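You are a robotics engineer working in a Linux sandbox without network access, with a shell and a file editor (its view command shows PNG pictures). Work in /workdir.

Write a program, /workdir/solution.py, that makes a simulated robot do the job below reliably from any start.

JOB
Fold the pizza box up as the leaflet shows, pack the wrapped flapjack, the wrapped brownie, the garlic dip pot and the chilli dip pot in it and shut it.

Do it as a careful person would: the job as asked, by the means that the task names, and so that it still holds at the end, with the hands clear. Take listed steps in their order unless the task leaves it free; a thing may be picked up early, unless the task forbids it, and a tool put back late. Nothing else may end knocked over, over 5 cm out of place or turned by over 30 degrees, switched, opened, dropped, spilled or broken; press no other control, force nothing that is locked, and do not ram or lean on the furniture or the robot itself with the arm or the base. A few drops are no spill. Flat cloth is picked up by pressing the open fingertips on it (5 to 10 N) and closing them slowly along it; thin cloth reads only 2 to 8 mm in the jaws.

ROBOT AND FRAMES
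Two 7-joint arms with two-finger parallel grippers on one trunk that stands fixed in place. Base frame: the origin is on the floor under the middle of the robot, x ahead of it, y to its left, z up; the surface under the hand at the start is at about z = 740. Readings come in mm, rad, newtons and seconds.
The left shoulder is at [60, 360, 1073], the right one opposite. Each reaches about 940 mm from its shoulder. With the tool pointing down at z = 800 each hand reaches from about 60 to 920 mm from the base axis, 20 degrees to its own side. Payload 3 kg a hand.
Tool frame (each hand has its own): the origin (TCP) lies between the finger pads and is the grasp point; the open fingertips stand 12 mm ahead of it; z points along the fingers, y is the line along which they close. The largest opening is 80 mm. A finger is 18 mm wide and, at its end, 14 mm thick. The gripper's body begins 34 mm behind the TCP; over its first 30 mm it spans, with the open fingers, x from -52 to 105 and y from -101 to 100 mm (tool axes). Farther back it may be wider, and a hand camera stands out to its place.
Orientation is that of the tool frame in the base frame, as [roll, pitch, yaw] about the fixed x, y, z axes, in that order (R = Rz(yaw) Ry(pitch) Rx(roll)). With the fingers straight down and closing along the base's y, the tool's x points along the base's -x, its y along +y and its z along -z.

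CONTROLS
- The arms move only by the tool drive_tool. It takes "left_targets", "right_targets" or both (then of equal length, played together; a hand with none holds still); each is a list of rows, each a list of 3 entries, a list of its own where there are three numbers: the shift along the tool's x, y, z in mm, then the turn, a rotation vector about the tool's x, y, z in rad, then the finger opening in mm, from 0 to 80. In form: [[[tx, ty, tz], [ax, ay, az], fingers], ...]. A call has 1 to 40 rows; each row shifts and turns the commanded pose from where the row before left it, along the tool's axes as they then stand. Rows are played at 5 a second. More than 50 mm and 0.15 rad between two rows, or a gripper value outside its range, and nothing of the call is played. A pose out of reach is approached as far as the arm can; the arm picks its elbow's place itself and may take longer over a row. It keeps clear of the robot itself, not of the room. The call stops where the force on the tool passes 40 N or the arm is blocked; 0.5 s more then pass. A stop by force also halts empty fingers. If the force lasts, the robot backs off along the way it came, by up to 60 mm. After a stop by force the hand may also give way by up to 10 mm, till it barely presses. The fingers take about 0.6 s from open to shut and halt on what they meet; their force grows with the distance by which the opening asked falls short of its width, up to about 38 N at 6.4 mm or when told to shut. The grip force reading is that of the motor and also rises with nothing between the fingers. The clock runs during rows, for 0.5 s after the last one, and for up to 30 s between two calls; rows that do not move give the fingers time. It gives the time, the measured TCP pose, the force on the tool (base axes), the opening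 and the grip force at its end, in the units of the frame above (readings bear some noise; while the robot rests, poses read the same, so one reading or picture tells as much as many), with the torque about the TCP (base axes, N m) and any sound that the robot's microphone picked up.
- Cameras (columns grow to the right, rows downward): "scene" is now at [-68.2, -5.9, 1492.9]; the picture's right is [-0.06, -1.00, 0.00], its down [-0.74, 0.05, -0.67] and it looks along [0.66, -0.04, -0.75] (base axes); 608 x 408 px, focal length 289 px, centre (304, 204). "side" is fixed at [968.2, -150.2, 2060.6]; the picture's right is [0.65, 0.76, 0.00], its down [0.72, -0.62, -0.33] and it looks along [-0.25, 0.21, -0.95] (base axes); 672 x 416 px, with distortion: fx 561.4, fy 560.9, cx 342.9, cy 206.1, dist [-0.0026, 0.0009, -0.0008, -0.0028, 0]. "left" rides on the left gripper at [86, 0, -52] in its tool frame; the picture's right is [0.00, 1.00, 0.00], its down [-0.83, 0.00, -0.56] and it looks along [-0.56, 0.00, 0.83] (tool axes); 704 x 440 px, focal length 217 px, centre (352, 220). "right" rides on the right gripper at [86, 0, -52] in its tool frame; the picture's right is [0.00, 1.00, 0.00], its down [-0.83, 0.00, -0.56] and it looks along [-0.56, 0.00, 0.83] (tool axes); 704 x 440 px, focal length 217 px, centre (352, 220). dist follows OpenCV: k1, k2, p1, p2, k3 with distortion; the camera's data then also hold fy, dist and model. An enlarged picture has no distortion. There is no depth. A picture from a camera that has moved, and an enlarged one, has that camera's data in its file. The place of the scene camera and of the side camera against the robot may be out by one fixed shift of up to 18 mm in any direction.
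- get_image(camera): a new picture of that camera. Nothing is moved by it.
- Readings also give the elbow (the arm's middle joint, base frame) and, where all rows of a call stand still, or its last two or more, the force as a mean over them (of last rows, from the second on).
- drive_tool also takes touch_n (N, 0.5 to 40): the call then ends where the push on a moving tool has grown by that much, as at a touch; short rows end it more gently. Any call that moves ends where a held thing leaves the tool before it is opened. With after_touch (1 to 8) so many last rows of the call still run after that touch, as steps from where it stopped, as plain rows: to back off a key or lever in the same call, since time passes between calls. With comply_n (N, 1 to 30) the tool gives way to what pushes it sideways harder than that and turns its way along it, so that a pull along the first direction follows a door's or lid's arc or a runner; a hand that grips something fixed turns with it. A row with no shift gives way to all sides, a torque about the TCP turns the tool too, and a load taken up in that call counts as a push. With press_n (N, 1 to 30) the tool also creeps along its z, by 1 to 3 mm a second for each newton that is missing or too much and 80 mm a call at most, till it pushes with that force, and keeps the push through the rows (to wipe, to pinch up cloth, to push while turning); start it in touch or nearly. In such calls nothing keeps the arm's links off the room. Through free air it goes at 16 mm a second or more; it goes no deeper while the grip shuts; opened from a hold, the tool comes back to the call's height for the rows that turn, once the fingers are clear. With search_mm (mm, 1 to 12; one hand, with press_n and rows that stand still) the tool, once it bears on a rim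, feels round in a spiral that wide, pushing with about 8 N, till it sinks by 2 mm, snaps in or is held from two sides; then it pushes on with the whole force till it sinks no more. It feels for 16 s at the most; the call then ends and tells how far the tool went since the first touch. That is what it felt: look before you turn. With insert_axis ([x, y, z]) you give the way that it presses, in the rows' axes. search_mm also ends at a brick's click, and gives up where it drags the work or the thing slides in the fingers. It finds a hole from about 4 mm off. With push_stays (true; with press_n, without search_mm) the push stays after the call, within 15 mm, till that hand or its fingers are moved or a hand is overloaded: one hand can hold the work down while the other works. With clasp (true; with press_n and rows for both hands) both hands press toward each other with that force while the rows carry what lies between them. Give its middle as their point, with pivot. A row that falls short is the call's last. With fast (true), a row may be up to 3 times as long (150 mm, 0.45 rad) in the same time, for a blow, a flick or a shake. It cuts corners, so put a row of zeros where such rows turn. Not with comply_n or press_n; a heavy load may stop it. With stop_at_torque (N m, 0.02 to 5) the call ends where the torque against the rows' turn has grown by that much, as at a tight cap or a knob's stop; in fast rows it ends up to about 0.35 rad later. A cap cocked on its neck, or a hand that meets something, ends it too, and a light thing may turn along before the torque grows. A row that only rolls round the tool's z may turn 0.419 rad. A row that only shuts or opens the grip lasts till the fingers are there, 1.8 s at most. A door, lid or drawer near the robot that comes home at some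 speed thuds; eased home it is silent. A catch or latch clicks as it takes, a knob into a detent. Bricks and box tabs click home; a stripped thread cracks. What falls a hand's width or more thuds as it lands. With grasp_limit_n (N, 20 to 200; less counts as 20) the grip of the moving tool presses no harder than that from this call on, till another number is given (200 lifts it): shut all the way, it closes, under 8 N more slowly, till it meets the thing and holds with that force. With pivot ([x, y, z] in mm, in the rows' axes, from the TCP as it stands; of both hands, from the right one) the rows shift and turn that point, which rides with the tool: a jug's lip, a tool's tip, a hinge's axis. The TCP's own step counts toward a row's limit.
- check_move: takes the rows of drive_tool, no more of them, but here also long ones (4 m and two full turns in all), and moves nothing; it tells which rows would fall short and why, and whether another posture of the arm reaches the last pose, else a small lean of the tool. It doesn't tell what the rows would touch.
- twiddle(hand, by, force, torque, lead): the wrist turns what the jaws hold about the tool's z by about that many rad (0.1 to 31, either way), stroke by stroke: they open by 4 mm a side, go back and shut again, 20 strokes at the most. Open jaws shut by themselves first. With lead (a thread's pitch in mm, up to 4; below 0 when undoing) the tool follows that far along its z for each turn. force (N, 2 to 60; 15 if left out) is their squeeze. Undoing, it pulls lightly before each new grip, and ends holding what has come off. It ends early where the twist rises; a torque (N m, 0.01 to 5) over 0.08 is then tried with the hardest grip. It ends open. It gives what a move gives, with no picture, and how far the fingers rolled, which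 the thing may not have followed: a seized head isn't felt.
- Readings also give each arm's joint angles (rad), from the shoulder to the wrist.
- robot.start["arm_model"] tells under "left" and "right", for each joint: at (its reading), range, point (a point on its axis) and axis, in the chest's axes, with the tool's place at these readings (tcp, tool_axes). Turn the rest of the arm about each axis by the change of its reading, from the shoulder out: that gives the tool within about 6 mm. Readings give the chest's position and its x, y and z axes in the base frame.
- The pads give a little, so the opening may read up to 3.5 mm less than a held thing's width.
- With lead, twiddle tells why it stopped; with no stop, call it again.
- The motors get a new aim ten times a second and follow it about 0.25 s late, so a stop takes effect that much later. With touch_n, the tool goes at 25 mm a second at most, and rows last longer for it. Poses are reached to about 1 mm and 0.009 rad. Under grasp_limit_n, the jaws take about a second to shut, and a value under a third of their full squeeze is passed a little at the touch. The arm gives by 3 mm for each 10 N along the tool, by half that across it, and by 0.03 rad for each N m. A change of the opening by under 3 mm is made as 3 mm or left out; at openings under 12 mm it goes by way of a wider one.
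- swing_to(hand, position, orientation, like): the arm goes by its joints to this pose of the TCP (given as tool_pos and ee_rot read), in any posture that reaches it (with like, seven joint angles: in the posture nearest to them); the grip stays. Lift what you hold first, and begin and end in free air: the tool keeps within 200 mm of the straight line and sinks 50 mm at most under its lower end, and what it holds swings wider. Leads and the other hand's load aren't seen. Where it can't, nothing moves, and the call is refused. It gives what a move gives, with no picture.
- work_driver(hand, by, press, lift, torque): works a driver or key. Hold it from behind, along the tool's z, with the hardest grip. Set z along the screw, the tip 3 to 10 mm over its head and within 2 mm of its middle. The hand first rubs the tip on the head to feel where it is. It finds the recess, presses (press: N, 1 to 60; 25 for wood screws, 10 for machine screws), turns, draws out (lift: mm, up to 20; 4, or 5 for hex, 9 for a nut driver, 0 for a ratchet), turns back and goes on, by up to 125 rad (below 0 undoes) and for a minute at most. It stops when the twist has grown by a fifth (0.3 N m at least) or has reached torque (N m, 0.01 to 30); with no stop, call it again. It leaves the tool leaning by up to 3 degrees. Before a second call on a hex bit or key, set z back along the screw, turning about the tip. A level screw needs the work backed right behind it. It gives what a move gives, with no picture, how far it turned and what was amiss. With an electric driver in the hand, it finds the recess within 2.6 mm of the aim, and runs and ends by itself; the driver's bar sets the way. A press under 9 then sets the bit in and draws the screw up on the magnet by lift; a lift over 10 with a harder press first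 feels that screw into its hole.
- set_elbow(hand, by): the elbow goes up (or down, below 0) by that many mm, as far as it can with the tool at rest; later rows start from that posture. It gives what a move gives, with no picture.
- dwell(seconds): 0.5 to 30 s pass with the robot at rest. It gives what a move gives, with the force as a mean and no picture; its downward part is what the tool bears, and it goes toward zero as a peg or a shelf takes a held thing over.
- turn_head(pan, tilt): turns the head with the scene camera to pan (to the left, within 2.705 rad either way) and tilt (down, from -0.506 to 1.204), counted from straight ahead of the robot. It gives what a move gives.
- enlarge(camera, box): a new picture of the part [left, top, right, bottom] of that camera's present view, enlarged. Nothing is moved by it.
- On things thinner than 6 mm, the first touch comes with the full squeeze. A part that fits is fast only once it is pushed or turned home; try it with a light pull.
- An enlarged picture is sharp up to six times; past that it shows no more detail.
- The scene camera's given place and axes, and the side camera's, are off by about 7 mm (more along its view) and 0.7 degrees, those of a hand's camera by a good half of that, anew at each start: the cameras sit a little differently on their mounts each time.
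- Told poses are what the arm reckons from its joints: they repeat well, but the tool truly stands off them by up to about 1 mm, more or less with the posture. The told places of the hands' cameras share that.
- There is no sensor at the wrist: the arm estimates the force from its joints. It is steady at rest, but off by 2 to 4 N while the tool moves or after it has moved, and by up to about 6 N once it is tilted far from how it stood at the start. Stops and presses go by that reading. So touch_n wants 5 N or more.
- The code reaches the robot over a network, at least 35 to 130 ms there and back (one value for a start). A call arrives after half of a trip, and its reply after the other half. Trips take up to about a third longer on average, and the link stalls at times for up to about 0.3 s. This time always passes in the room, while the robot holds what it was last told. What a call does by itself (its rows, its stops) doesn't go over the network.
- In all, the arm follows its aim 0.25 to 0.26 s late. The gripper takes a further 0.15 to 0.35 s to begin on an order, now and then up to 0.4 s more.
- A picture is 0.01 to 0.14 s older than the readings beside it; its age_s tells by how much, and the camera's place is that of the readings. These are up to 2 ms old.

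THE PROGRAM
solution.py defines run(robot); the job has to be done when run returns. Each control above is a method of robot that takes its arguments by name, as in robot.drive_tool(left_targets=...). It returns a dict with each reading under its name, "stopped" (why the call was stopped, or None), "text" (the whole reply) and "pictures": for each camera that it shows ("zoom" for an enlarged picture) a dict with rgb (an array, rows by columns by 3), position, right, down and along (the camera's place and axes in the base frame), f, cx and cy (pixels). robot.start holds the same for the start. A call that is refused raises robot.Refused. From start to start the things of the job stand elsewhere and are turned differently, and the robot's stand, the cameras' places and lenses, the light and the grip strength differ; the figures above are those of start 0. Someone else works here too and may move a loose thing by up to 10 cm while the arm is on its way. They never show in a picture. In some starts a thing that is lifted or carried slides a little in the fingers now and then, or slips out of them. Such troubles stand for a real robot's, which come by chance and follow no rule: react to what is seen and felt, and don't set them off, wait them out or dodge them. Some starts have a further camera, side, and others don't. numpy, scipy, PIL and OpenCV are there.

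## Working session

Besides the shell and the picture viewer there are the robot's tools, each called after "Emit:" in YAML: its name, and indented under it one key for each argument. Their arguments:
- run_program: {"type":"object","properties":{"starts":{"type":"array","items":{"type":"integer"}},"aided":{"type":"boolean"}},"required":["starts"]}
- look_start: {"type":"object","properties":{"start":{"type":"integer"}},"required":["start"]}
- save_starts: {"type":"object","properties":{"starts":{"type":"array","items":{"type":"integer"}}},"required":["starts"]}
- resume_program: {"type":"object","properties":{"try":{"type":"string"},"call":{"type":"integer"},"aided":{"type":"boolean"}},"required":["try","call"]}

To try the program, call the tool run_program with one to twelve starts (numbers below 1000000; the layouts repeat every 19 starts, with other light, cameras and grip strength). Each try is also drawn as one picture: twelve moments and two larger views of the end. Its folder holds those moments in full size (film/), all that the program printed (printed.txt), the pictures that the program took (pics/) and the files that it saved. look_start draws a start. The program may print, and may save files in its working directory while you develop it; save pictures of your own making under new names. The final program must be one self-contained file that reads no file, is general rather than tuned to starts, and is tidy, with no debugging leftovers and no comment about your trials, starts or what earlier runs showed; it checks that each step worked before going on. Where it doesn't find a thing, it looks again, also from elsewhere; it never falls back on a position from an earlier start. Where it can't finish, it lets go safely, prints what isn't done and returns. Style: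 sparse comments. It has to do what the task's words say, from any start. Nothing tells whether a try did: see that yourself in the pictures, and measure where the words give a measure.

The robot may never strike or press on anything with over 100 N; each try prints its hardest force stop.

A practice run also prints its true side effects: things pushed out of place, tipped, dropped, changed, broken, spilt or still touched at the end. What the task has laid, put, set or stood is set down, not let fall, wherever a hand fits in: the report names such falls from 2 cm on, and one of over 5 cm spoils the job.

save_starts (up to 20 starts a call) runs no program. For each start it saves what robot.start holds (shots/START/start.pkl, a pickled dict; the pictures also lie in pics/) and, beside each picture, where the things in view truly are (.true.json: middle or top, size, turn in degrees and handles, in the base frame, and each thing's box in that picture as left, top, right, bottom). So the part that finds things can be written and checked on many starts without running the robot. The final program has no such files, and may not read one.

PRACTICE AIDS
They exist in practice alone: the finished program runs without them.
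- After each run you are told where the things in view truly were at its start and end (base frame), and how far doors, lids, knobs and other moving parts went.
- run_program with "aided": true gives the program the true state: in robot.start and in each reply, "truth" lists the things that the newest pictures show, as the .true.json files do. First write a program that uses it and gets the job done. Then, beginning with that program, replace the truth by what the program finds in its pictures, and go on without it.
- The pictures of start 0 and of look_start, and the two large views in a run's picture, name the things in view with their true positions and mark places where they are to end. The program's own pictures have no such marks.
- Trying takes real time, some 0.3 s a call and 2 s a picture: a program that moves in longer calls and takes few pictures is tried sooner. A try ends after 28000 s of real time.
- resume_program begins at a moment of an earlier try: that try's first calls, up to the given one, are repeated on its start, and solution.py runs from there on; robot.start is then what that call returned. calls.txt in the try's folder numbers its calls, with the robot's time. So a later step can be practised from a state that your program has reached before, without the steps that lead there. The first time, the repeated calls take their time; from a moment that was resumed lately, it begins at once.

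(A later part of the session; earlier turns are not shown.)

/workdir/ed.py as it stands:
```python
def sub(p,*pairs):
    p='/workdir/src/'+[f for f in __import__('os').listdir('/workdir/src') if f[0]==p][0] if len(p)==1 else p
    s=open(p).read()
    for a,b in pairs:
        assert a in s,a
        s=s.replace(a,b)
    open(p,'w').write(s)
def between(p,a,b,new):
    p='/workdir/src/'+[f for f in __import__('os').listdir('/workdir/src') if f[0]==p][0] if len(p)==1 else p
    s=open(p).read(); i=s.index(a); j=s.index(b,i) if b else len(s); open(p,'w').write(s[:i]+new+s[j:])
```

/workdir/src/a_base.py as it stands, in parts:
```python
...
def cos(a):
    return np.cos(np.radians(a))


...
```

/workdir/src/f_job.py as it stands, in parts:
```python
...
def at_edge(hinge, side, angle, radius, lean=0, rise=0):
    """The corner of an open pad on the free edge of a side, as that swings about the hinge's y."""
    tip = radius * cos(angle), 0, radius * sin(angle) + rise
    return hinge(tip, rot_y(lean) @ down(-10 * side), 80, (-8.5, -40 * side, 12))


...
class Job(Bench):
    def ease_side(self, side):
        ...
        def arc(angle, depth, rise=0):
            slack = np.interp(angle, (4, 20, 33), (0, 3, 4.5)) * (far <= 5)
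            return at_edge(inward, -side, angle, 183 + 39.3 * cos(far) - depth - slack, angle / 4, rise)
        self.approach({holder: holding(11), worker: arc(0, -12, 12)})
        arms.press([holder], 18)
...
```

Emit:
run_program:
  starts: [112,113,115,117,53,26]
  aided: true

```text
start 112: the program ran to its end; ended at 104 s after 69 calls; force stops 0; side effects: none; picture: runs/091_start112/film.png
truly, at the start (base frame, mm): pizza box middle [631.0, 217.0, 741.0], turned 125.0 degrees; wrapped flapjack middle [607.0, -171.0, 761.0], turned -108.0 degrees; pizza box inside top [630.0, 216.0, 743.0], turned 125.0 degrees; wrapped brownie middle [680.0, -195.0, 763.0], turned -108.0 degrees; garlic dip pot middle [544.0, -105.0, 765.0], turned -108.0 degrees; chilli dip pot middle [517.0, -185.0, 765.0], turned -108.0 degrees; small flame crown middle [565.0, -360.0, 757.0], turned -90.0 degrees; green board middle [606.0, -170.0, 745.0], turned -108.0 degrees; burner cap middle [645.0, -360.0, 748.0], turned -90.0 degrees; pizza box right side middle [567.0, 308.0, 741.0], turned to 0.0 degrees (shut 90.0, open 0.0); pizza box right back ear middle [473.0, 241.0, 741.0], turned to 0.0 degrees (shut 90.0, open 0.0); pizza box back wall middle [536.0, 150.0, 741.0], turned to 0.0 degrees (shut 90.0, open 0.0); pizza box right front ear middle [664.0, 375.0, 741.0], turned to 0.0 degrees (shut 90.0, open 0.0); burner head middle [600.0, -470.0, 765.0], turned -90.0 degrees; drip dish middle [425.0, -435.0, 749.0], turned -90.0 degrees; pizza box front wall middle [726.0, 284.0, 741.0], turned to -0.0 degrees (shut 90.0, open 0.0)
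truly, at the end (base frame, mm): pizza box middle [591.0, 221.0, 742.0], turned 85.0 degrees; wrapped flapjack middle [607.0, -171.0, 761.0], turned -108.0 degrees; pizza box inside top [589.0, 221.0, 743.0], turned 85.0 degrees; wrapped brownie middle [680.0, -195.0, 763.0], turned -108.0 degrees; garlic dip pot middle [544.0, -105.0, 765.0], turned -108.0 degrees; chilli dip pot middle [517.0, -185.0, 765.0], turned -108.0 degrees; pizza box right side middle [600.0, 331.0, 747.0], turned to 15.6 degrees (shut 90.0, open 0.0); pizza box left side middle [582.0, 110.0, 745.0], turned to 10.6 degrees (shut 90.0, open 0.0); pizza box right back ear middle [485.0, 340.0, 747.0], turned to 0.1 degrees (shut 90.0, open 0.0); pizza box left back ear middle [467.0, 120.0, 745.0], turned to 0.0 degrees (shut 90.0, open 0.0); pizza box left front ear middle [699.0, 101.0, 745.0], turned to 0.2 degrees (shut 90.0, open 0.0); pizza box right front ear middle [717.0, 321.0, 747.0], turned to 0.2 degrees (shut 90.0, open 0.0); pizza box back wall middle [475.0, 230.0, 741.0], turned to -0.0 degrees (shut 90.0, open 0.0); pizza box front wall middle [707.0, 212.0, 742.0], turned to 1.1 degrees (shut 90.0, open 0.0); pizza box right lid wing middle [370.0, 340.0, 742.0], turned to 1.4 degrees (shut 90.0, open 0.0); pizza box wall top middle [730.0, 210.0, 742.0], turned to -0.0 degrees (shut 90.0, open 0.0)
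truly, parts that move: pizza box right side turns from 90 (shut) to 0 (open) degrees: 0 at the start, 0 to 32.9 on the way, 15.6 at the end; pizza box right back ear turns from 90 (shut) to 0 (open) degrees: 0 at the start, 0 to 0.1 on the way, 0.1 at the end; pizza box back wall turns from 90 (shut) to 0 (open) degrees: 0 at the start, 0 to 9.2 on the way, -0 at the end; pizza box right front ear turns from 90 (shut) to 0 (open) degrees: 0 at the start, 0 to 0.2 on the way, 0.2 at the end; pizza box front wall turns from 90 (shut) to 0 (open) degrees: -0 at the start, -0 to 1.9 on the way, 1.1 at the end; pizza box left lid wing turns from 90 (shut) to 0 (open) degrees: 0 at the start, 0 to 1.4 on the way, 1.4 at the end; pizza box lid turns from 90 (shut) to 0 (open) degrees: 0 at the start, 0 to 0 on the way, 0 at the end; pizza box lid flap turns from 90 (shut) to 0 (open) degrees: 0 at the start, 0 to 0 on the way, -0 at the end

start 113: the program ran to its end; ended at 122 s after 82 calls; force stops 1, the hardest at 40 N; side effects: none; picture: runs/091_start113/film.png
truly, at the start (base frame, mm): pizza box middle [593.0, 166.0, 741.0], turned 28.0 degrees; wrapped flapjack middle [594.0, -229.0, 761.0], turned -44.0 degrees; pizza box inside top [592.0, 167.0, 743.0], turned 28.0 degrees; wrapped brownie middle [647.0, -173.0, 763.0], turned -44.0 degrees; garlic dip pot middle [508.0, -259.0, 765.0], turned -44.0 degrees; chilli dip pot middle [569.0, -316.0, 765.0], turned -44.0 degrees; pizza box right side middle [691.0, 219.0, 741.0], turned to 0.0 degrees (shut 90.0, open 0.0); small flame crown middle [515.0, -410.0, 757.0], turned -90.0 degrees; green board middle [594.0, -229.0, 745.0], turned -44.0 degrees; pizza box right back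 ear middle [636.0, 320.0, 741.0], turned to 0.0 degrees (shut 90.0, open 0.0); burner cap middle [595.0, -410.0, 748.0], turned -90.0 degrees; pizza box back wall middle [538.0, 268.0, 741.0], turned to 0.0 degrees (shut 90.0, open 0.0); pizza box leaflet middle [888.0, 256.0, 873.0], turned -83.0 degrees; pizza box right front ear middle [746.0, 115.0, 741.0], turned to 0.0 degrees (shut 90.0, open 0.0); pizza box front wall middle [648.0, 63.0, 741.0], turned to -0.0 degrees (shut 90.0, open 0.0); pizza box wall top middle [659.0, 43.0, 741.0], turned to 0.0 degrees (shut 90.0, open 0.0)
truly, at the end (base frame, mm): pizza box middle [571.0, 171.0, 742.0], turned 97.0 degrees; wrapped flapjack middle [594.0, -229.0, 761.0], turned -44.0 degrees; pizza box inside top [570.0, 171.0, 743.0], turned 97.0 degrees; wrapped brownie middle [647.0, -173.0, 763.0], turned -44.0 degrees; garlic dip pot middle [508.0, -259.0, 765.0], turned -44.0 degrees; chilli dip pot middle [569.0, -316.0, 765.0], turned -44.0 degrees; pizza box right side middle [557.0, 281.0, 746.0], turned to 14.7 degrees (shut 90.0, open 0.0); pizza box left side middle [585.0, 61.0, 745.0], turned to 10.6 degrees (shut 90.0, open 0.0); pizza box right front ear middle [674.0, 295.0, 747.0], turned to 0.4 degrees (shut 90.0, open 0.0); pizza box left back ear middle [471.0, 47.0, 745.0], turned to 0.1 degrees (shut 90.0, open 0.0); pizza box right back ear middle [443.0, 265.0, 746.0], turned to 0.0 degrees (shut 90.0, open 0.0); pizza box left front ear middle [702.0, 76.0, 745.0], turned to 0.1 degrees (shut 90.0, open 0.0); pizza box front wall middle [687.0, 186.0, 742.0], turned to 1.1 degrees (shut 90.0, open 0.0); pizza box back wall middle [456.0, 156.0, 742.0], turned to -0.0 degrees (shut 90.0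, open 0.0); pizza box wall top middle [709.0, 189.0, 742.0], turned to 0.0 degrees (shut 90.0, open 0.0); pizza box inner wall middle [732.0, 191.0, 743.0], turned to 0.0 degrees (shut 90.0, open 0.0)
truly, parts that move: pizza box right side turns from 90 (shut) to 0 (open) degrees: 0 at the start, 0 to 31.2 on the way, 14.7 at the end; pizza box right back ear turns from 90 (shut) to 0 (open) degrees: 0 at the start, 0 to 0 on the way, 0 at the end; pizza box back wall turns from 90 (shut) to 0 (open) degrees: 0 at the start, 0 to 8.8 on the way, -0 at the end; pizza box right front ear turns from 90 (shut) to 0 (open) degrees: 0 at the start, 0 to 0.4 on the way, 0.4 at the end; pizza box front wall turns from 90 (shut) to 0 (open) degrees: -0 at the start, -0 to 1.9 on the way, 1.1 at the end; pizza box wall top turns from 90 (shut) to 0 (open) degrees: 0 at the start, 0 to 0 on the way, 0 at the end; pizza box left front ear turns from 90 (shut) to 0 (open) degrees: 0 at the start, 0 to 0.1 on the way, 0.1 at the end; pizza box left back ear turns from 90 (shut) to 0 (open) degrees: 0 at the start, 0 to 0.1 on the way, 0.1 at the end
moving the box: stopped in row 20 (right hand): the force on the tool passed its limit at 40 N (the readings a

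start 115: the program ran to its end; ended at 121 s after 82 calls; force stops 1, the hardest at 40 N; side effects: none; picture: runs/091_start115/film.png
truly, at the start (base frame, mm): pizza box middle [602.0, 187.0, 741.0], turned 29.0 degrees; wrapped flapjack middle [574.0, -168.0, 761.0], turned 142.0 degrees; pizza box inside top [601.0, 189.0, 743.0], turned 29.0 degrees; wrapped brownie middle [526.0, -228.0, 763.0], turned 142.0 degrees; garlic dip pot middle [657.0, -131.0, 765.0], turned 142.0 degrees; chilli dip pot middle [591.0, -79.0, 765.0], turned 142.0 degrees; small flame crown middle [515.0, -360.0, 757.0], turned -90.0 degrees; burner cap middle [595.0, -360.0, 748.0], turned -90.0 degrees; green board middle [575.0, -167.0, 745.0], turned 142.0 degrees; burner head middle [550.0, -470.0, 765.0], turned -90.0 degrees; drip dish middle [375.0, -435.0, 749.0], turned -90.0 degrees; pizza box left back ear middle [449.0, 233.0, 741.0], turned to 0.0 degrees (shut 90.0, open 0.0); pizza box back wall middle [545.0, 289.0, 741.0], turned to 0.0 degrees (shut 90.0, open 0.0); pizza box left lid wing middle [401.0, 338.0, 741.0], turned to 0.0 degrees (shut 90.0, open 0.0); pizza box left side middle [505.0, 133.0, 741.0], turned to 0.0 degrees (shut 90.0, open 0.0); pizza box lid middle [491.0, 385.0, 741.0], turned to 0.0 degrees (shut 90.0, open 0.0)
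truly, at the end (base frame, mm): pizza box middle [562.0, 250.0, 742.0], turned 83.0 degrees; wrapped flapjack middle [574.0, -168.0, 761.0], turned 142.0 degrees; pizza box inside top [560.0, 250.0, 743.0], turned 83.0 degrees; wrapped brownie middle [526.0, -228.0, 763.0], turned 142.0 degrees; garlic dip pot middle [657.0, -131.0, 765.0], turned 142.0 degrees; chilli dip pot middle [591.0, -79.0, 765.0], turned 142.0 degrees; pizza box right side middle [576.0, 359.0, 747.0], turned to 15.2 degrees (shut 90.0, open 0.0); pizza box left side middle [548.0, 140.0, 745.0], turned to 10.6 degrees (shut 90.0, open 0.0); pizza box right back ear middle [461.0, 374.0, 747.0], turned to 0.0 degrees (shut 90.0, open 0.0); pizza box left front ear middle [665.0, 125.0, 745.0], turned to 0.2 degrees (shut 90.0, open 0.0); pizza box right front ear middle [692.0, 344.0, 747.0], turned to 0.2 degrees (shut 90.0, open 0.0); pizza box left back ear middle [434.0, 155.0, 745.0], turned to 0.2 degrees (shut 90.0, open 0.0); pizza box back wall middle [447.0, 264.0, 741.0], turned to -0.0 degrees (shut 90.0, open 0.0); pizza box front wall middle [677.0, 235.0, 742.0], turned to 1.1 degrees (shut 90.0, open 0.0); pizza box wall top middle [700.0, 232.0, 742.0], turned to -0.0 degrees (shut 90.0, open 0.0); pizza box inner wall middle [722.0, 230.0, 743.0], turned to -0.0 degrees (shut 90.0, open 0.0)
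truly, parts that move: pizza box left back ear turns from 90 (shut) to 0 (open) degrees: 0 at the start, 0 to 0.2 on the way, 0.2 at the end; pizza box back wall turns from 90 (shut) to 0 (open) degrees: 0 at the start, 0 to 9.1 on the way, -0 at the end; pizza box left lid wing turns from 90 (shut) to 0 (open) degrees: 0 at the start, 0 to 1.4 on the way, 1.4 at the end; pizza box left side turns from 90 (shut) to 0 (open) degrees: 0 at the start, 0 to 31.5 on the way, 10.6 at the end; pizza box lid turns from 90 (shut) to 0 (open) degrees: 0 at the start, 0 to 0 on the way, 0 at the end; pizza box left front ear turns from 90 (shut) to 0 (open) degrees: 0 at the start, 0 to 0.2 on the way, 0.2 at the end; pizza box right back ear turns from 90 (shut) to 0 (open) degrees: 0 at the start, 0 to 0.1 on the way, 0 at the end; pizza box right lid wing turns from 90 (shut) to 0 (open) degrees: 0 at the start, 0 to 1.4 on the way, 1.4 at the end
moving the box: stopped in row 24 (right hand): the force on the tool passed its limit at 40 N (the readings a

start 117: the program ran to its end; ended at 150 s after 100 calls; force stops 0; side effects: none; picture: runs/091_start117/film.png
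truly, at the start (base frame, mm): pizza box middle [633.0, 116.0, 741.0], turned 46.0 degrees; wrapped flapjack middle [555.0, -258.0, 761.0], turned -150.0 degrees; pizza box inside top [632.0, 117.0, 743.0], turned 46.0 degrees; wrapped brownie middle [594.0, -324.0, 763.0], turned -150.0 degrees; garlic dip pot middle [551.0, -167.0, 765.0], turned -150.0 degrees; chilli dip pot middle [478.0, -209.0, 765.0], turned -150.0 degrees; pizza box left back ear middle [473.0, 117.0, 741.0], turned to 0.0 degrees (shut 90.0, open 0.0); green board middle [555.0, -257.0, 745.0], turned -150.0 degrees; pizza box left lid wing middle [397.0, 203.0, 741.0], turned to 0.0 degrees (shut 90.0, open 0.0); pizza box left side middle [556.0, 36.0, 741.0], turned to 0.0 degrees (shut 90.0, open 0.0); pizza box back wall middle [550.0, 197.0, 741.0], turned to 0.0 degrees (shut 90.0, open 0.0); pizza box lid middle [470.0, 274.0, 741.0], turned to 0.0 degrees (shut 90.0, open 0.0); small flame crown middle [565.0, -460.0, 757.0], turned -90.0 degrees; pizza box left front ear middle [641.0, -45.0, 741.0], turned to 0.0 degrees (shut 90.0, open 0.0); burner cap middle [645.0, -460.0, 748.0], turned -90.0 degrees; pizza box lid flap middle [394.0, 348.0, 741.0], turned to 0.0 degrees (shut 90.0, open 0.0)
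truly, at the end (base frame, mm): pizza box middle [573.0, 151.0, 742.0], turned 88.0 degrees; wrapped flapjack middle [555.0, -258.0, 761.0], turned -150.0 degrees; pizza box inside top [571.0, 151.0, 743.0], turned 88.0 degrees; wrapped brownie middle [594.0, -324.0, 763.0], turned -150.0 degrees; garlic dip pot middle [551.0, -167.0, 765.0], turned -150.0 degrees; chilli dip pot middle [478.0, -209.0, 765.0], turned -150.0 degrees; pizza box right side middle [576.0, 261.0, 747.0], turned to 16.1 degrees (shut 90.0, open 0.0); pizza box left side middle [570.0, 40.0, 745.0], turned to 10.5 degrees (shut 90.0, open 0.0); pizza box right back ear middle [461.0, 264.0, 747.0], turned to 0.1 degrees (shut 90.0, open 0.0); pizza box left back ear middle [454.0, 43.0, 745.0], turned to 0.1 degrees (shut 90.0, open 0.0); pizza box left front ear middle [687.0, 37.0, 745.0], turned to 0.2 degrees (shut 90.0, open 0.0); pizza box right front ear middle [693.0, 258.0, 747.0], turned to 0.3 degrees (shut 90.0, open 0.0); pizza box back wall middle [457.0, 154.0, 742.0], turned to -0.0 degrees (shut 90.0, open 0.0); pizza box front wall middle [689.0, 148.0, 742.0], turned to 1.1 degrees (shut 90.0, open 0.0); pizza box wall top middle [712.0, 147.0, 742.0], turned to -0.0 degrees (shut 90.0, open 0.0); pizza box inner wall middle [734.0, 146.0, 743.0], turned to -0.0 degrees (shut 90.0, open 0.0)
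truly, parts that move: pizza box left back ear turns from 90 (shut) to 0 (open) degrees: 0 at the start, 0 to 0.2 on the way, 0.1 at the end; pizza box left lid wing turns from 90 (shut) to 0 (open) degrees: 0 at the start, 0 to 1.4 on the way, 1.4 at the end; pizza box left side turns from 90 (shut) to 0 (open) degrees: 0 at the start, 0 to 31.3 on the way, 10.5 at the end; pizza box back wall turns from 90 (shut) to 0 (open) degrees: 0 at the start, 0 to 9.6 on the way, -0 at the end; pizza box lid turns from 90 (shut) to 0 (open) degrees: 0 at the start, 0 to 0 on the way, 0 at the end; pizza box left front ear turns from 90 (shut) to 0 (open) degrees: 0 at the start, -0.1 to 0.2 on the way, 0.2 at the end; pizza box lid flap turns from 90 (shut) to 0 (open) degrees: 0 at the start, -0.1 to 0 on the way, -0.1 at the end; pizza box right lid wing turns from 90 (shut) to 0 (open) degrees: 0 at the start, 0 to 1.4 on the way, 1.4 at the end

start 53: the program ran to its end; ended at 123 s after 83 calls; force stops 1, the hardest at 40 N; side effects: none; picture: runs/091_start53/film.png
truly, at the start (base frame, mm): pizza box middle [622.0, 104.0, 741.0], turned 6.0 degrees; wrapped flapjack middle [499.0, -250.0, 761.0], turned 132.0 degrees; pizza box inside top [622.0, 106.0, 743.0], turned 6.0 degrees; wrapped brownie middle [442.0, -302.0, 763.0], turned 132.0 degrees; garlic dip pot middle [587.0, -227.0, 765.0], turned 132.0 degrees; chilli dip pot middle [531.0, -164.0, 765.0], turned 132.0 degrees; pizza box left side middle [512.0, 91.0, 741.0], turned to 0.0 degrees (shut 90.0, open 0.0); pizza box back wall middle [609.0, 219.0, 741.0], turned to 0.0 degrees (shut 90.0, open 0.0); pizza box left back ear middle [499.0, 206.0, 741.0], turned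 to 0.0 degrees (shut 90.0, open 0.0); pizza box right side middle [733.0, 116.0, 741.0], turned to 0.0 degrees (shut 90.0, open 0.0); pizza box front wall middle [635.0, -12.0, 741.0], turned to -0.0 degrees (shut 90.0, open 0.0); small flame crown middle [515.0, -460.0, 757.0], turned -90.0 degrees; pizza box left front ear middle [525.0, -25.0, 741.0], turned to 0.0 degrees (shut 90.0, open 0.0); pizza box right back ear middle [719.0, 231.0, 741.0], turned to 0.0 degrees (shut 90.0, open 0.0); pizza box wall top middle [638.0, -34.0, 741.0], turned to 0.0 degrees (shut 90.0, open 0.0); pizza box lid middle [597.0, 330.0, 741.0], turned to 0.0 degrees (shut 90.0, open 0.0)
truly, at the end (base frame, mm): pizza box middle [567.0, 166.0, 742.0], turned 86.0 degrees; wrapped flapjack middle [499.0, -250.0, 761.0], turned 132.0 degrees; pizza box inside top [566.0, 166.0, 743.0], turned 86.0 degrees; wrapped brownie middle [442.0, -302.0, 763.0], turned 132.0 degrees; garlic dip pot middle [587.0, -227.0, 765.0], turned 132.0 degrees; chilli dip pot middle [531.0, -164.0, 765.0], turned 132.0 degrees; pizza box right side middle [574.0, 277.0, 747.0], turned to 15.4 degrees (shut 90.0, open 0.0); pizza box left side middle [561.0, 56.0, 745.0], turned to 10.6 degrees (shut 90.0, open 0.0); pizza box right back ear middle [459.0, 283.0, 747.0], turned to 0.1 degrees (shut 90.0, open 0.0); pizza box left front ear middle [678.0, 49.0, 745.0], turned to 0.3 degrees (shut 90.0, open 0.0); pizza box right front ear middle [691.0, 269.0, 747.0], turned to 0.3 degrees (shut 90.0, open 0.0); pizza box left back ear middle [445.0, 63.0, 745.0], turned to 0.2 degrees (shut 90.0, open 0.0); pizza box back wall middle [451.0, 174.0, 741.0], turned to -0.0 degrees (shut 90.0, open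 0.0); pizza box front wall middle [683.0, 159.0, 742.0], turned to 1.1 degrees (shut 90.0, open 0.0); pizza box wall top middle [706.0, 158.0, 742.0], turned to 0.1 degrees (shut 90.0, open 0.0); pizza box inner wall middle [729.0, 157.0, 743.0], turned to 0.0 degrees (shut 90.0, open 0.0)
truly, parts that move: pizza box left side turns from 90 (shut) to 0 (open) degrees: 0 at the start, 0 to 31.6 on the way, 10.6 at the end; pizza box back wall turns from 90 (shut) to 0 (open) degrees: 0 at the start, 0 to 9.2 on the way, -0 at the end; pizza box left back ear turns from 90 (shut) to 0 (open) degrees: 0 at the start, 0 to 0.2 on the way, 0.2 at the end; pizza box right side turns from 90 (shut) to 0 (open) degrees: 0 at the start, 0 to 32.7 on the way, 15.4 at the end; pizza box front wall turns from 90 (shut) to 0 (open) degrees: -0 at the start, -0 to 2 on the way, 1.1 at the end; pizza box left front ear turns from 90 (shut) to 0 (open) degrees: 0 at the start, 0 to 0.3 on the way, 0.3 at the end; pizza box right back ear turns from 90 (shut) to 0 (open) degrees: 0 at the start, 0 to 0.1 on the way, 0.1 at the end; pizza box wall top turns from 90 (shut) to 0 (open) degrees: 0 at the start, 0 to 0.1 on the way, 0.1 at the end
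moving the box: stopped in row 31 (right hand): the force on the tool passed its limit at 40 N (the readings a

start 26: the program ran to its end; ended at 101 s after 70 calls; force stops 0; side effects: none; picture: runs/091_start26/film.png
truly, at the start (base frame, mm): pizza box middle [605.0, 202.0, 741.0], turned 90.0 degrees; wrapped flapjack middle [553.0, -177.0, 761.0], turned -30.0 degrees; pizza box inside top [603.0, 202.0, 743.0], turned 90.0 degrees; wrapped brownie middle [591.0, -111.0, 763.0], turned -30.0 degrees; garlic dip pot middle [476.0, -226.0, 765.0], turned -30.0 degrees; chilli dip pot middle [549.0, -268.0, 765.0], turned -30.0 degrees; small flame crown middle [515.0, -410.0, 757.0], turned -90.0 degrees; green board middle [552.0, -178.0, 745.0], turned -30.0 degrees; burner cap middle [595.0, -410.0, 748.0], turned -90.0 degrees; pizza box right side middle [604.0, 314.0, 741.0], turned to 0.0 degrees (shut 90.0, open 0.0); pizza box right front ear middle [722.0, 314.0, 741.0], turned to 0.0 degrees (shut 90.0, open 0.0); pizza box right back ear middle [489.0, 313.0, 741.0], turned to 0.0 degrees (shut 90.0, open 0.0); pizza box front wall middle [721.0, 203.0, 741.0], turned to -0.0 degrees (shut 90.0, open 0.0); pizza box wall top middle [744.0, 203.0, 741.0], turned to 0.0 degrees (shut 90.0, open 0.0); pizza box back wall middle [488.0, 202.0, 741.0], turned to 0.0 degrees (shut 90.0, open 0.0); pizza box inner wall middle [766.0, 203.0, 741.0], turned to 0.0 degrees (shut 90.0, open 0.0)
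truly, at the end (base frame, mm): pizza box middle [576.0, 219.0, 742.0], turned 85.0 degrees; wrapped flapjack middle [553.0, -177.0, 761.0], turned -30.0 degrees; pizza box inside top [574.0, 220.0, 743.0], turned 85.0 degrees; wrapped brownie middle [591.0, -111.0, 763.0], turned -30.0 degrees; garlic dip pot middle [476.0, -226.0, 765.0], turned -30.0 degrees; chilli dip pot middle [549.0, -268.0, 765.0], turned -30.0 degrees; pizza box right side middle [585.0, 330.0, 747.0], turned to 15.6 degrees (shut 90.0, open 0.0); pizza box left side middle [567.0, 109.0, 745.0], turned to 10.8 degrees (shut 90.0, open 0.0); pizza box right back ear middle [469.0, 338.0, 747.0], turned to 0.0 degrees (shut 90.0, open 0.0); pizza box left front ear middle [684.0, 100.0, 745.0], turned to 0.2 degrees (shut 90.0, open 0.0); pizza box left back ear middle [452.0, 118.0, 745.0], turned to 0.0 degrees (shut 90.0, open 0.0); pizza box right front ear middle [702.0, 320.0, 747.0], turned to 0.2 degrees (shut 90.0, open 0.0); pizza box back wall middle [460.0, 229.0, 741.0], turned to -0.0 degrees (shut 90.0, open 0.0); pizza box front wall middle [692.0, 210.0, 742.0], turned to 1.1 degrees (shut 90.0, open 0.0); pizza box wall top middle [715.0, 208.0, 742.0], turned to -0.0 degrees (shut 90.0, open 0.0); pizza box inner wall middle [737.0, 207.0, 743.0], turned to -0.0 degrees (shut 90.0, open 0.0)
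truly, parts that move: pizza box right side turns from 90 (shut) to 0 (open) degrees: 0 at the start, 0 to 33 on the way, 15.6 at the end; pizza box right front ear turns from 90 (shut) to 0 (open) degrees: 0 at the start, 0 to 0.2 on the way, 0.2 at the end; pizza box right back ear turns from 90 (shut) to 0 (open) degrees: 0 at the start, 0 to 0 on the way, 0 at the end; pizza box front wall turns from 90 (shut) to 0 (open) degrees: -0 at the start, -0 to 2 on the way, 1.1 at the end; pizza box wall top turns from 90 (shut) to 0 (open) degrees: 0 at the start, 0 to 0 on the way, -0 at the end; pizza box back wall turns from 90 (shut) to 0 (open) degrees: 0 at the start, 0 to 9.4 on the way, -0 at the end; pizza box inner wall turns from 90 (shut) to 0 (open) degrees: 0 at the start, 0 to 0 on the way, -0 at the end; pizza box left back ear turns from 90 (shut) to 0 (open) degrees: 0 at the start, 0 to 0 on the way, 0 at the end
```

```bash
cd /workdir; cp keep_087.py solution.py; for s in 112 113 115 117 53 26; do echo == $s; grep -E 'bear:|ease_side:98[2]|STOP' runs/091_start$s/log.txt | sed -E 's/<ease_side:[0-9]+//' | cut -c1-130; done
```

```text
== 112
[38 53] bear:229 (lF[ 5  4 13]) r[-128 -115    3]F[-11  -3   0]o80   
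[39 54] bear:229 (lF[ 7  4 13]) r[-126 -114    3]F[-15  -3   1]o80   box=[591 224 742  86   1]
[40 58] ease_side:982 (lF[ 9  3 13]) r[ -85 -114  112]F[-8 -2  1]o80   box=[594 241 792  86  34] Rs=32.9 Bw=9.2 Ls=4.1
[59 90] ease_side:982 l[  88 -113  123]F[ 4 -1 -1]o80 (rF[-6  1 17])   box=[591 207 791  86  32] Rs=24.1 Bw=8.9 Ls=31.5
== 113
[26 35] lead:847<slide:858 l[ -9 144   4]F[-5 -2  2]o0g20 r[ -17 -123    4]F[2 0 1]o6 STOP stopped in row 20 (right hand): the for
[51 72] bear:229 (lF[ 8  8 18]) r[-128 -115    3]F[-13  -2   0]o80   
[52 75] ease_side:982 (lF[10  7 18]) r[ -93 -116  118]F[-17  -1  10]o80   box=[572 188 790  98  32] Rs=31.2 Bw=8.8 Fw=1.7 Ls=4.3
[72 107] ease_side:982 l[  88 -112  122]F[3 0 1]o80 (rF[-2  5 19])   box=[575 157 790  97  32] Rs=22.3 Bw=8.8 Ls=31.3
== 115
[26 36] lead:847<slide:858 l[  7 199   4]F[-1  0  2]o0g18 r[-54 -43   3]F[2 0 2]o6 STOP stopped in row 24 (right hand): the force 
[52 72] bear:229 (lF[ 6  2 16]) r[-128 -116    2]F[-13  -2   0]o80   
[53 76] ease_side:982 (lF[ 9  0 15]) r[ -90 -116  115]F[-13  -4   5]o80   box=[566 269 791  83  33] Bw=9.0 Ls=4.1 Rs=32.2
[72 106] ease_side:982 l[  87 -113  124]F[ 3 -1  1]o80 (rF[-5  1 21])   box=[561 237 791  83  32] Bw=8.9 Ls=31.5 Rs=22.9
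== 117
[49 69] bear:229 (lF[ 7  2 14]) r[-128 -115    4]F[-10  -1   1]o80   
[50 70] bear:229 (lF[10  2 14]) r[-127 -115    3]F[-14  -1   2]o80   box=[575 155 743  89   1]
[51 73] ease_side:982 (lF[ 5  1 16]) r[ -82 -112  111]F[ 1 -1  0]o80   box=[575 153 743  89   1]
[70 102] bear:229 (lF[ 6  4 18]) r[-129 -115    4]F[-14  -3   0]o80   
[71 105] ease_side:982 (lF[ 7  3 18]) r[ -87 -114  116]F[-6 -2  3]o80   box=[575 170 793  89  34] Ls=3.5 Bw=9.5 Rs=33.7
[90 135] ease_side:982 l[  88 -112  123]F[ 4 -1  0]o80 (rF[-3  1 17])   box=[573 138 790  89  32] Ls=31.2 Bw=8.8 Rs=23.0
== 53
[26 38] lead:847<slide:858 l[-148  167    4]F[-3 -2  5]o0g19 r[  2 -64   3]F[-4  0  4]o10 STOP stopped in row 31 (right hand): the
[51 73] bear:229 (lF[ 2  2 13]) r[-128 -116    3]F[-11   0  -2]o80   
[52 74] bear:229 (lF[ 6  2 15]) r[-126 -116    2]F[-15  -1  -1]o80   box=[570 170 742  87   1]
[53 77] ease_side:982 (lF[10  2 16]) r[ -85 -115  113]F[-10   1   1]o80   box=[572 186 792  87  33] Ls=5.0 Bw=9.1 Rs=32.6 Fw=1.8
[73 109] ease_side:982 l[  87 -112  124]F[ 1 -1 -2]o80 (rF[-5  5 17])   box=[568 152 791  87  32] Ls=31.5 Bw=8.9 Rs=24.8
== 26
[39 51] bear:229 (lF[ 3  3 16]) r[-129 -115    2]F[-12   1   0]o80   
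[40 52] bear:229 (lF[ 6  3 16]) r[-127 -115    2]F[-15   1   0]o80   box=[577 223 743  86   1]
[41 56] ease_side:982 (lF[ 9  3 16]) r[ -86 -115  113]F[-6  2  3]o80   box=[579 239 792  86  34] Rs=33.0 Bw=9.4 Ls=4.3
[60 86] ease_side:982 l[  87 -113  124]F[ 2  1 -2]o80 (rF[-7  7 17])   box=[576 205 791  86  33] Rs=23.4 Bw=9.0 Ls=31.8
```

```bash
cd /workdir
python3 - <<'E'
from ed import *
sub('f',("""            slack = np.interp(angle, (4, 20, 33), (0, 3, 4.5)) * (far <= 5)
            return at_edge(inward, -side, angle, 183 + 39.3 * cos(far) - depth - slack, angle / 4, rise)
""","""            feed, lean = (angle / 10, -angle / 3) if far <= 5 else (0, angle / 4)
            return at_edge(inward, -side, angle, 183 + 39.3 * cos(far) - depth - feed, lean, rise)
"""))
E
./build dev "until=second side eased"; cat F2
```

```text
#!/bin/bash
(for n in 0 1 2 3 4 5 6 7 8 9; do python3 fake2.py $n | awk -v k=${1:-3} '/^!!/{if(c++<k)print;next}{print}'; done > /tmp/a.txt & for n in 10 11 12 13 14 15 16 17 18; do python3 fake2.py $n | awk -v k=${1:-3} '/^!!/{if(c++<k)print;next}{print}'; done > /tmp/b.txt; wait; cat /tmp/a.txt /tmp/b.txt | sed -E 's/<carry_out:[0-9]*//; s/first side up|back ears in|back wall up|hh,ha,aa,table//g; s/ +/ /g; s/\.([] ])/\1/g')
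```

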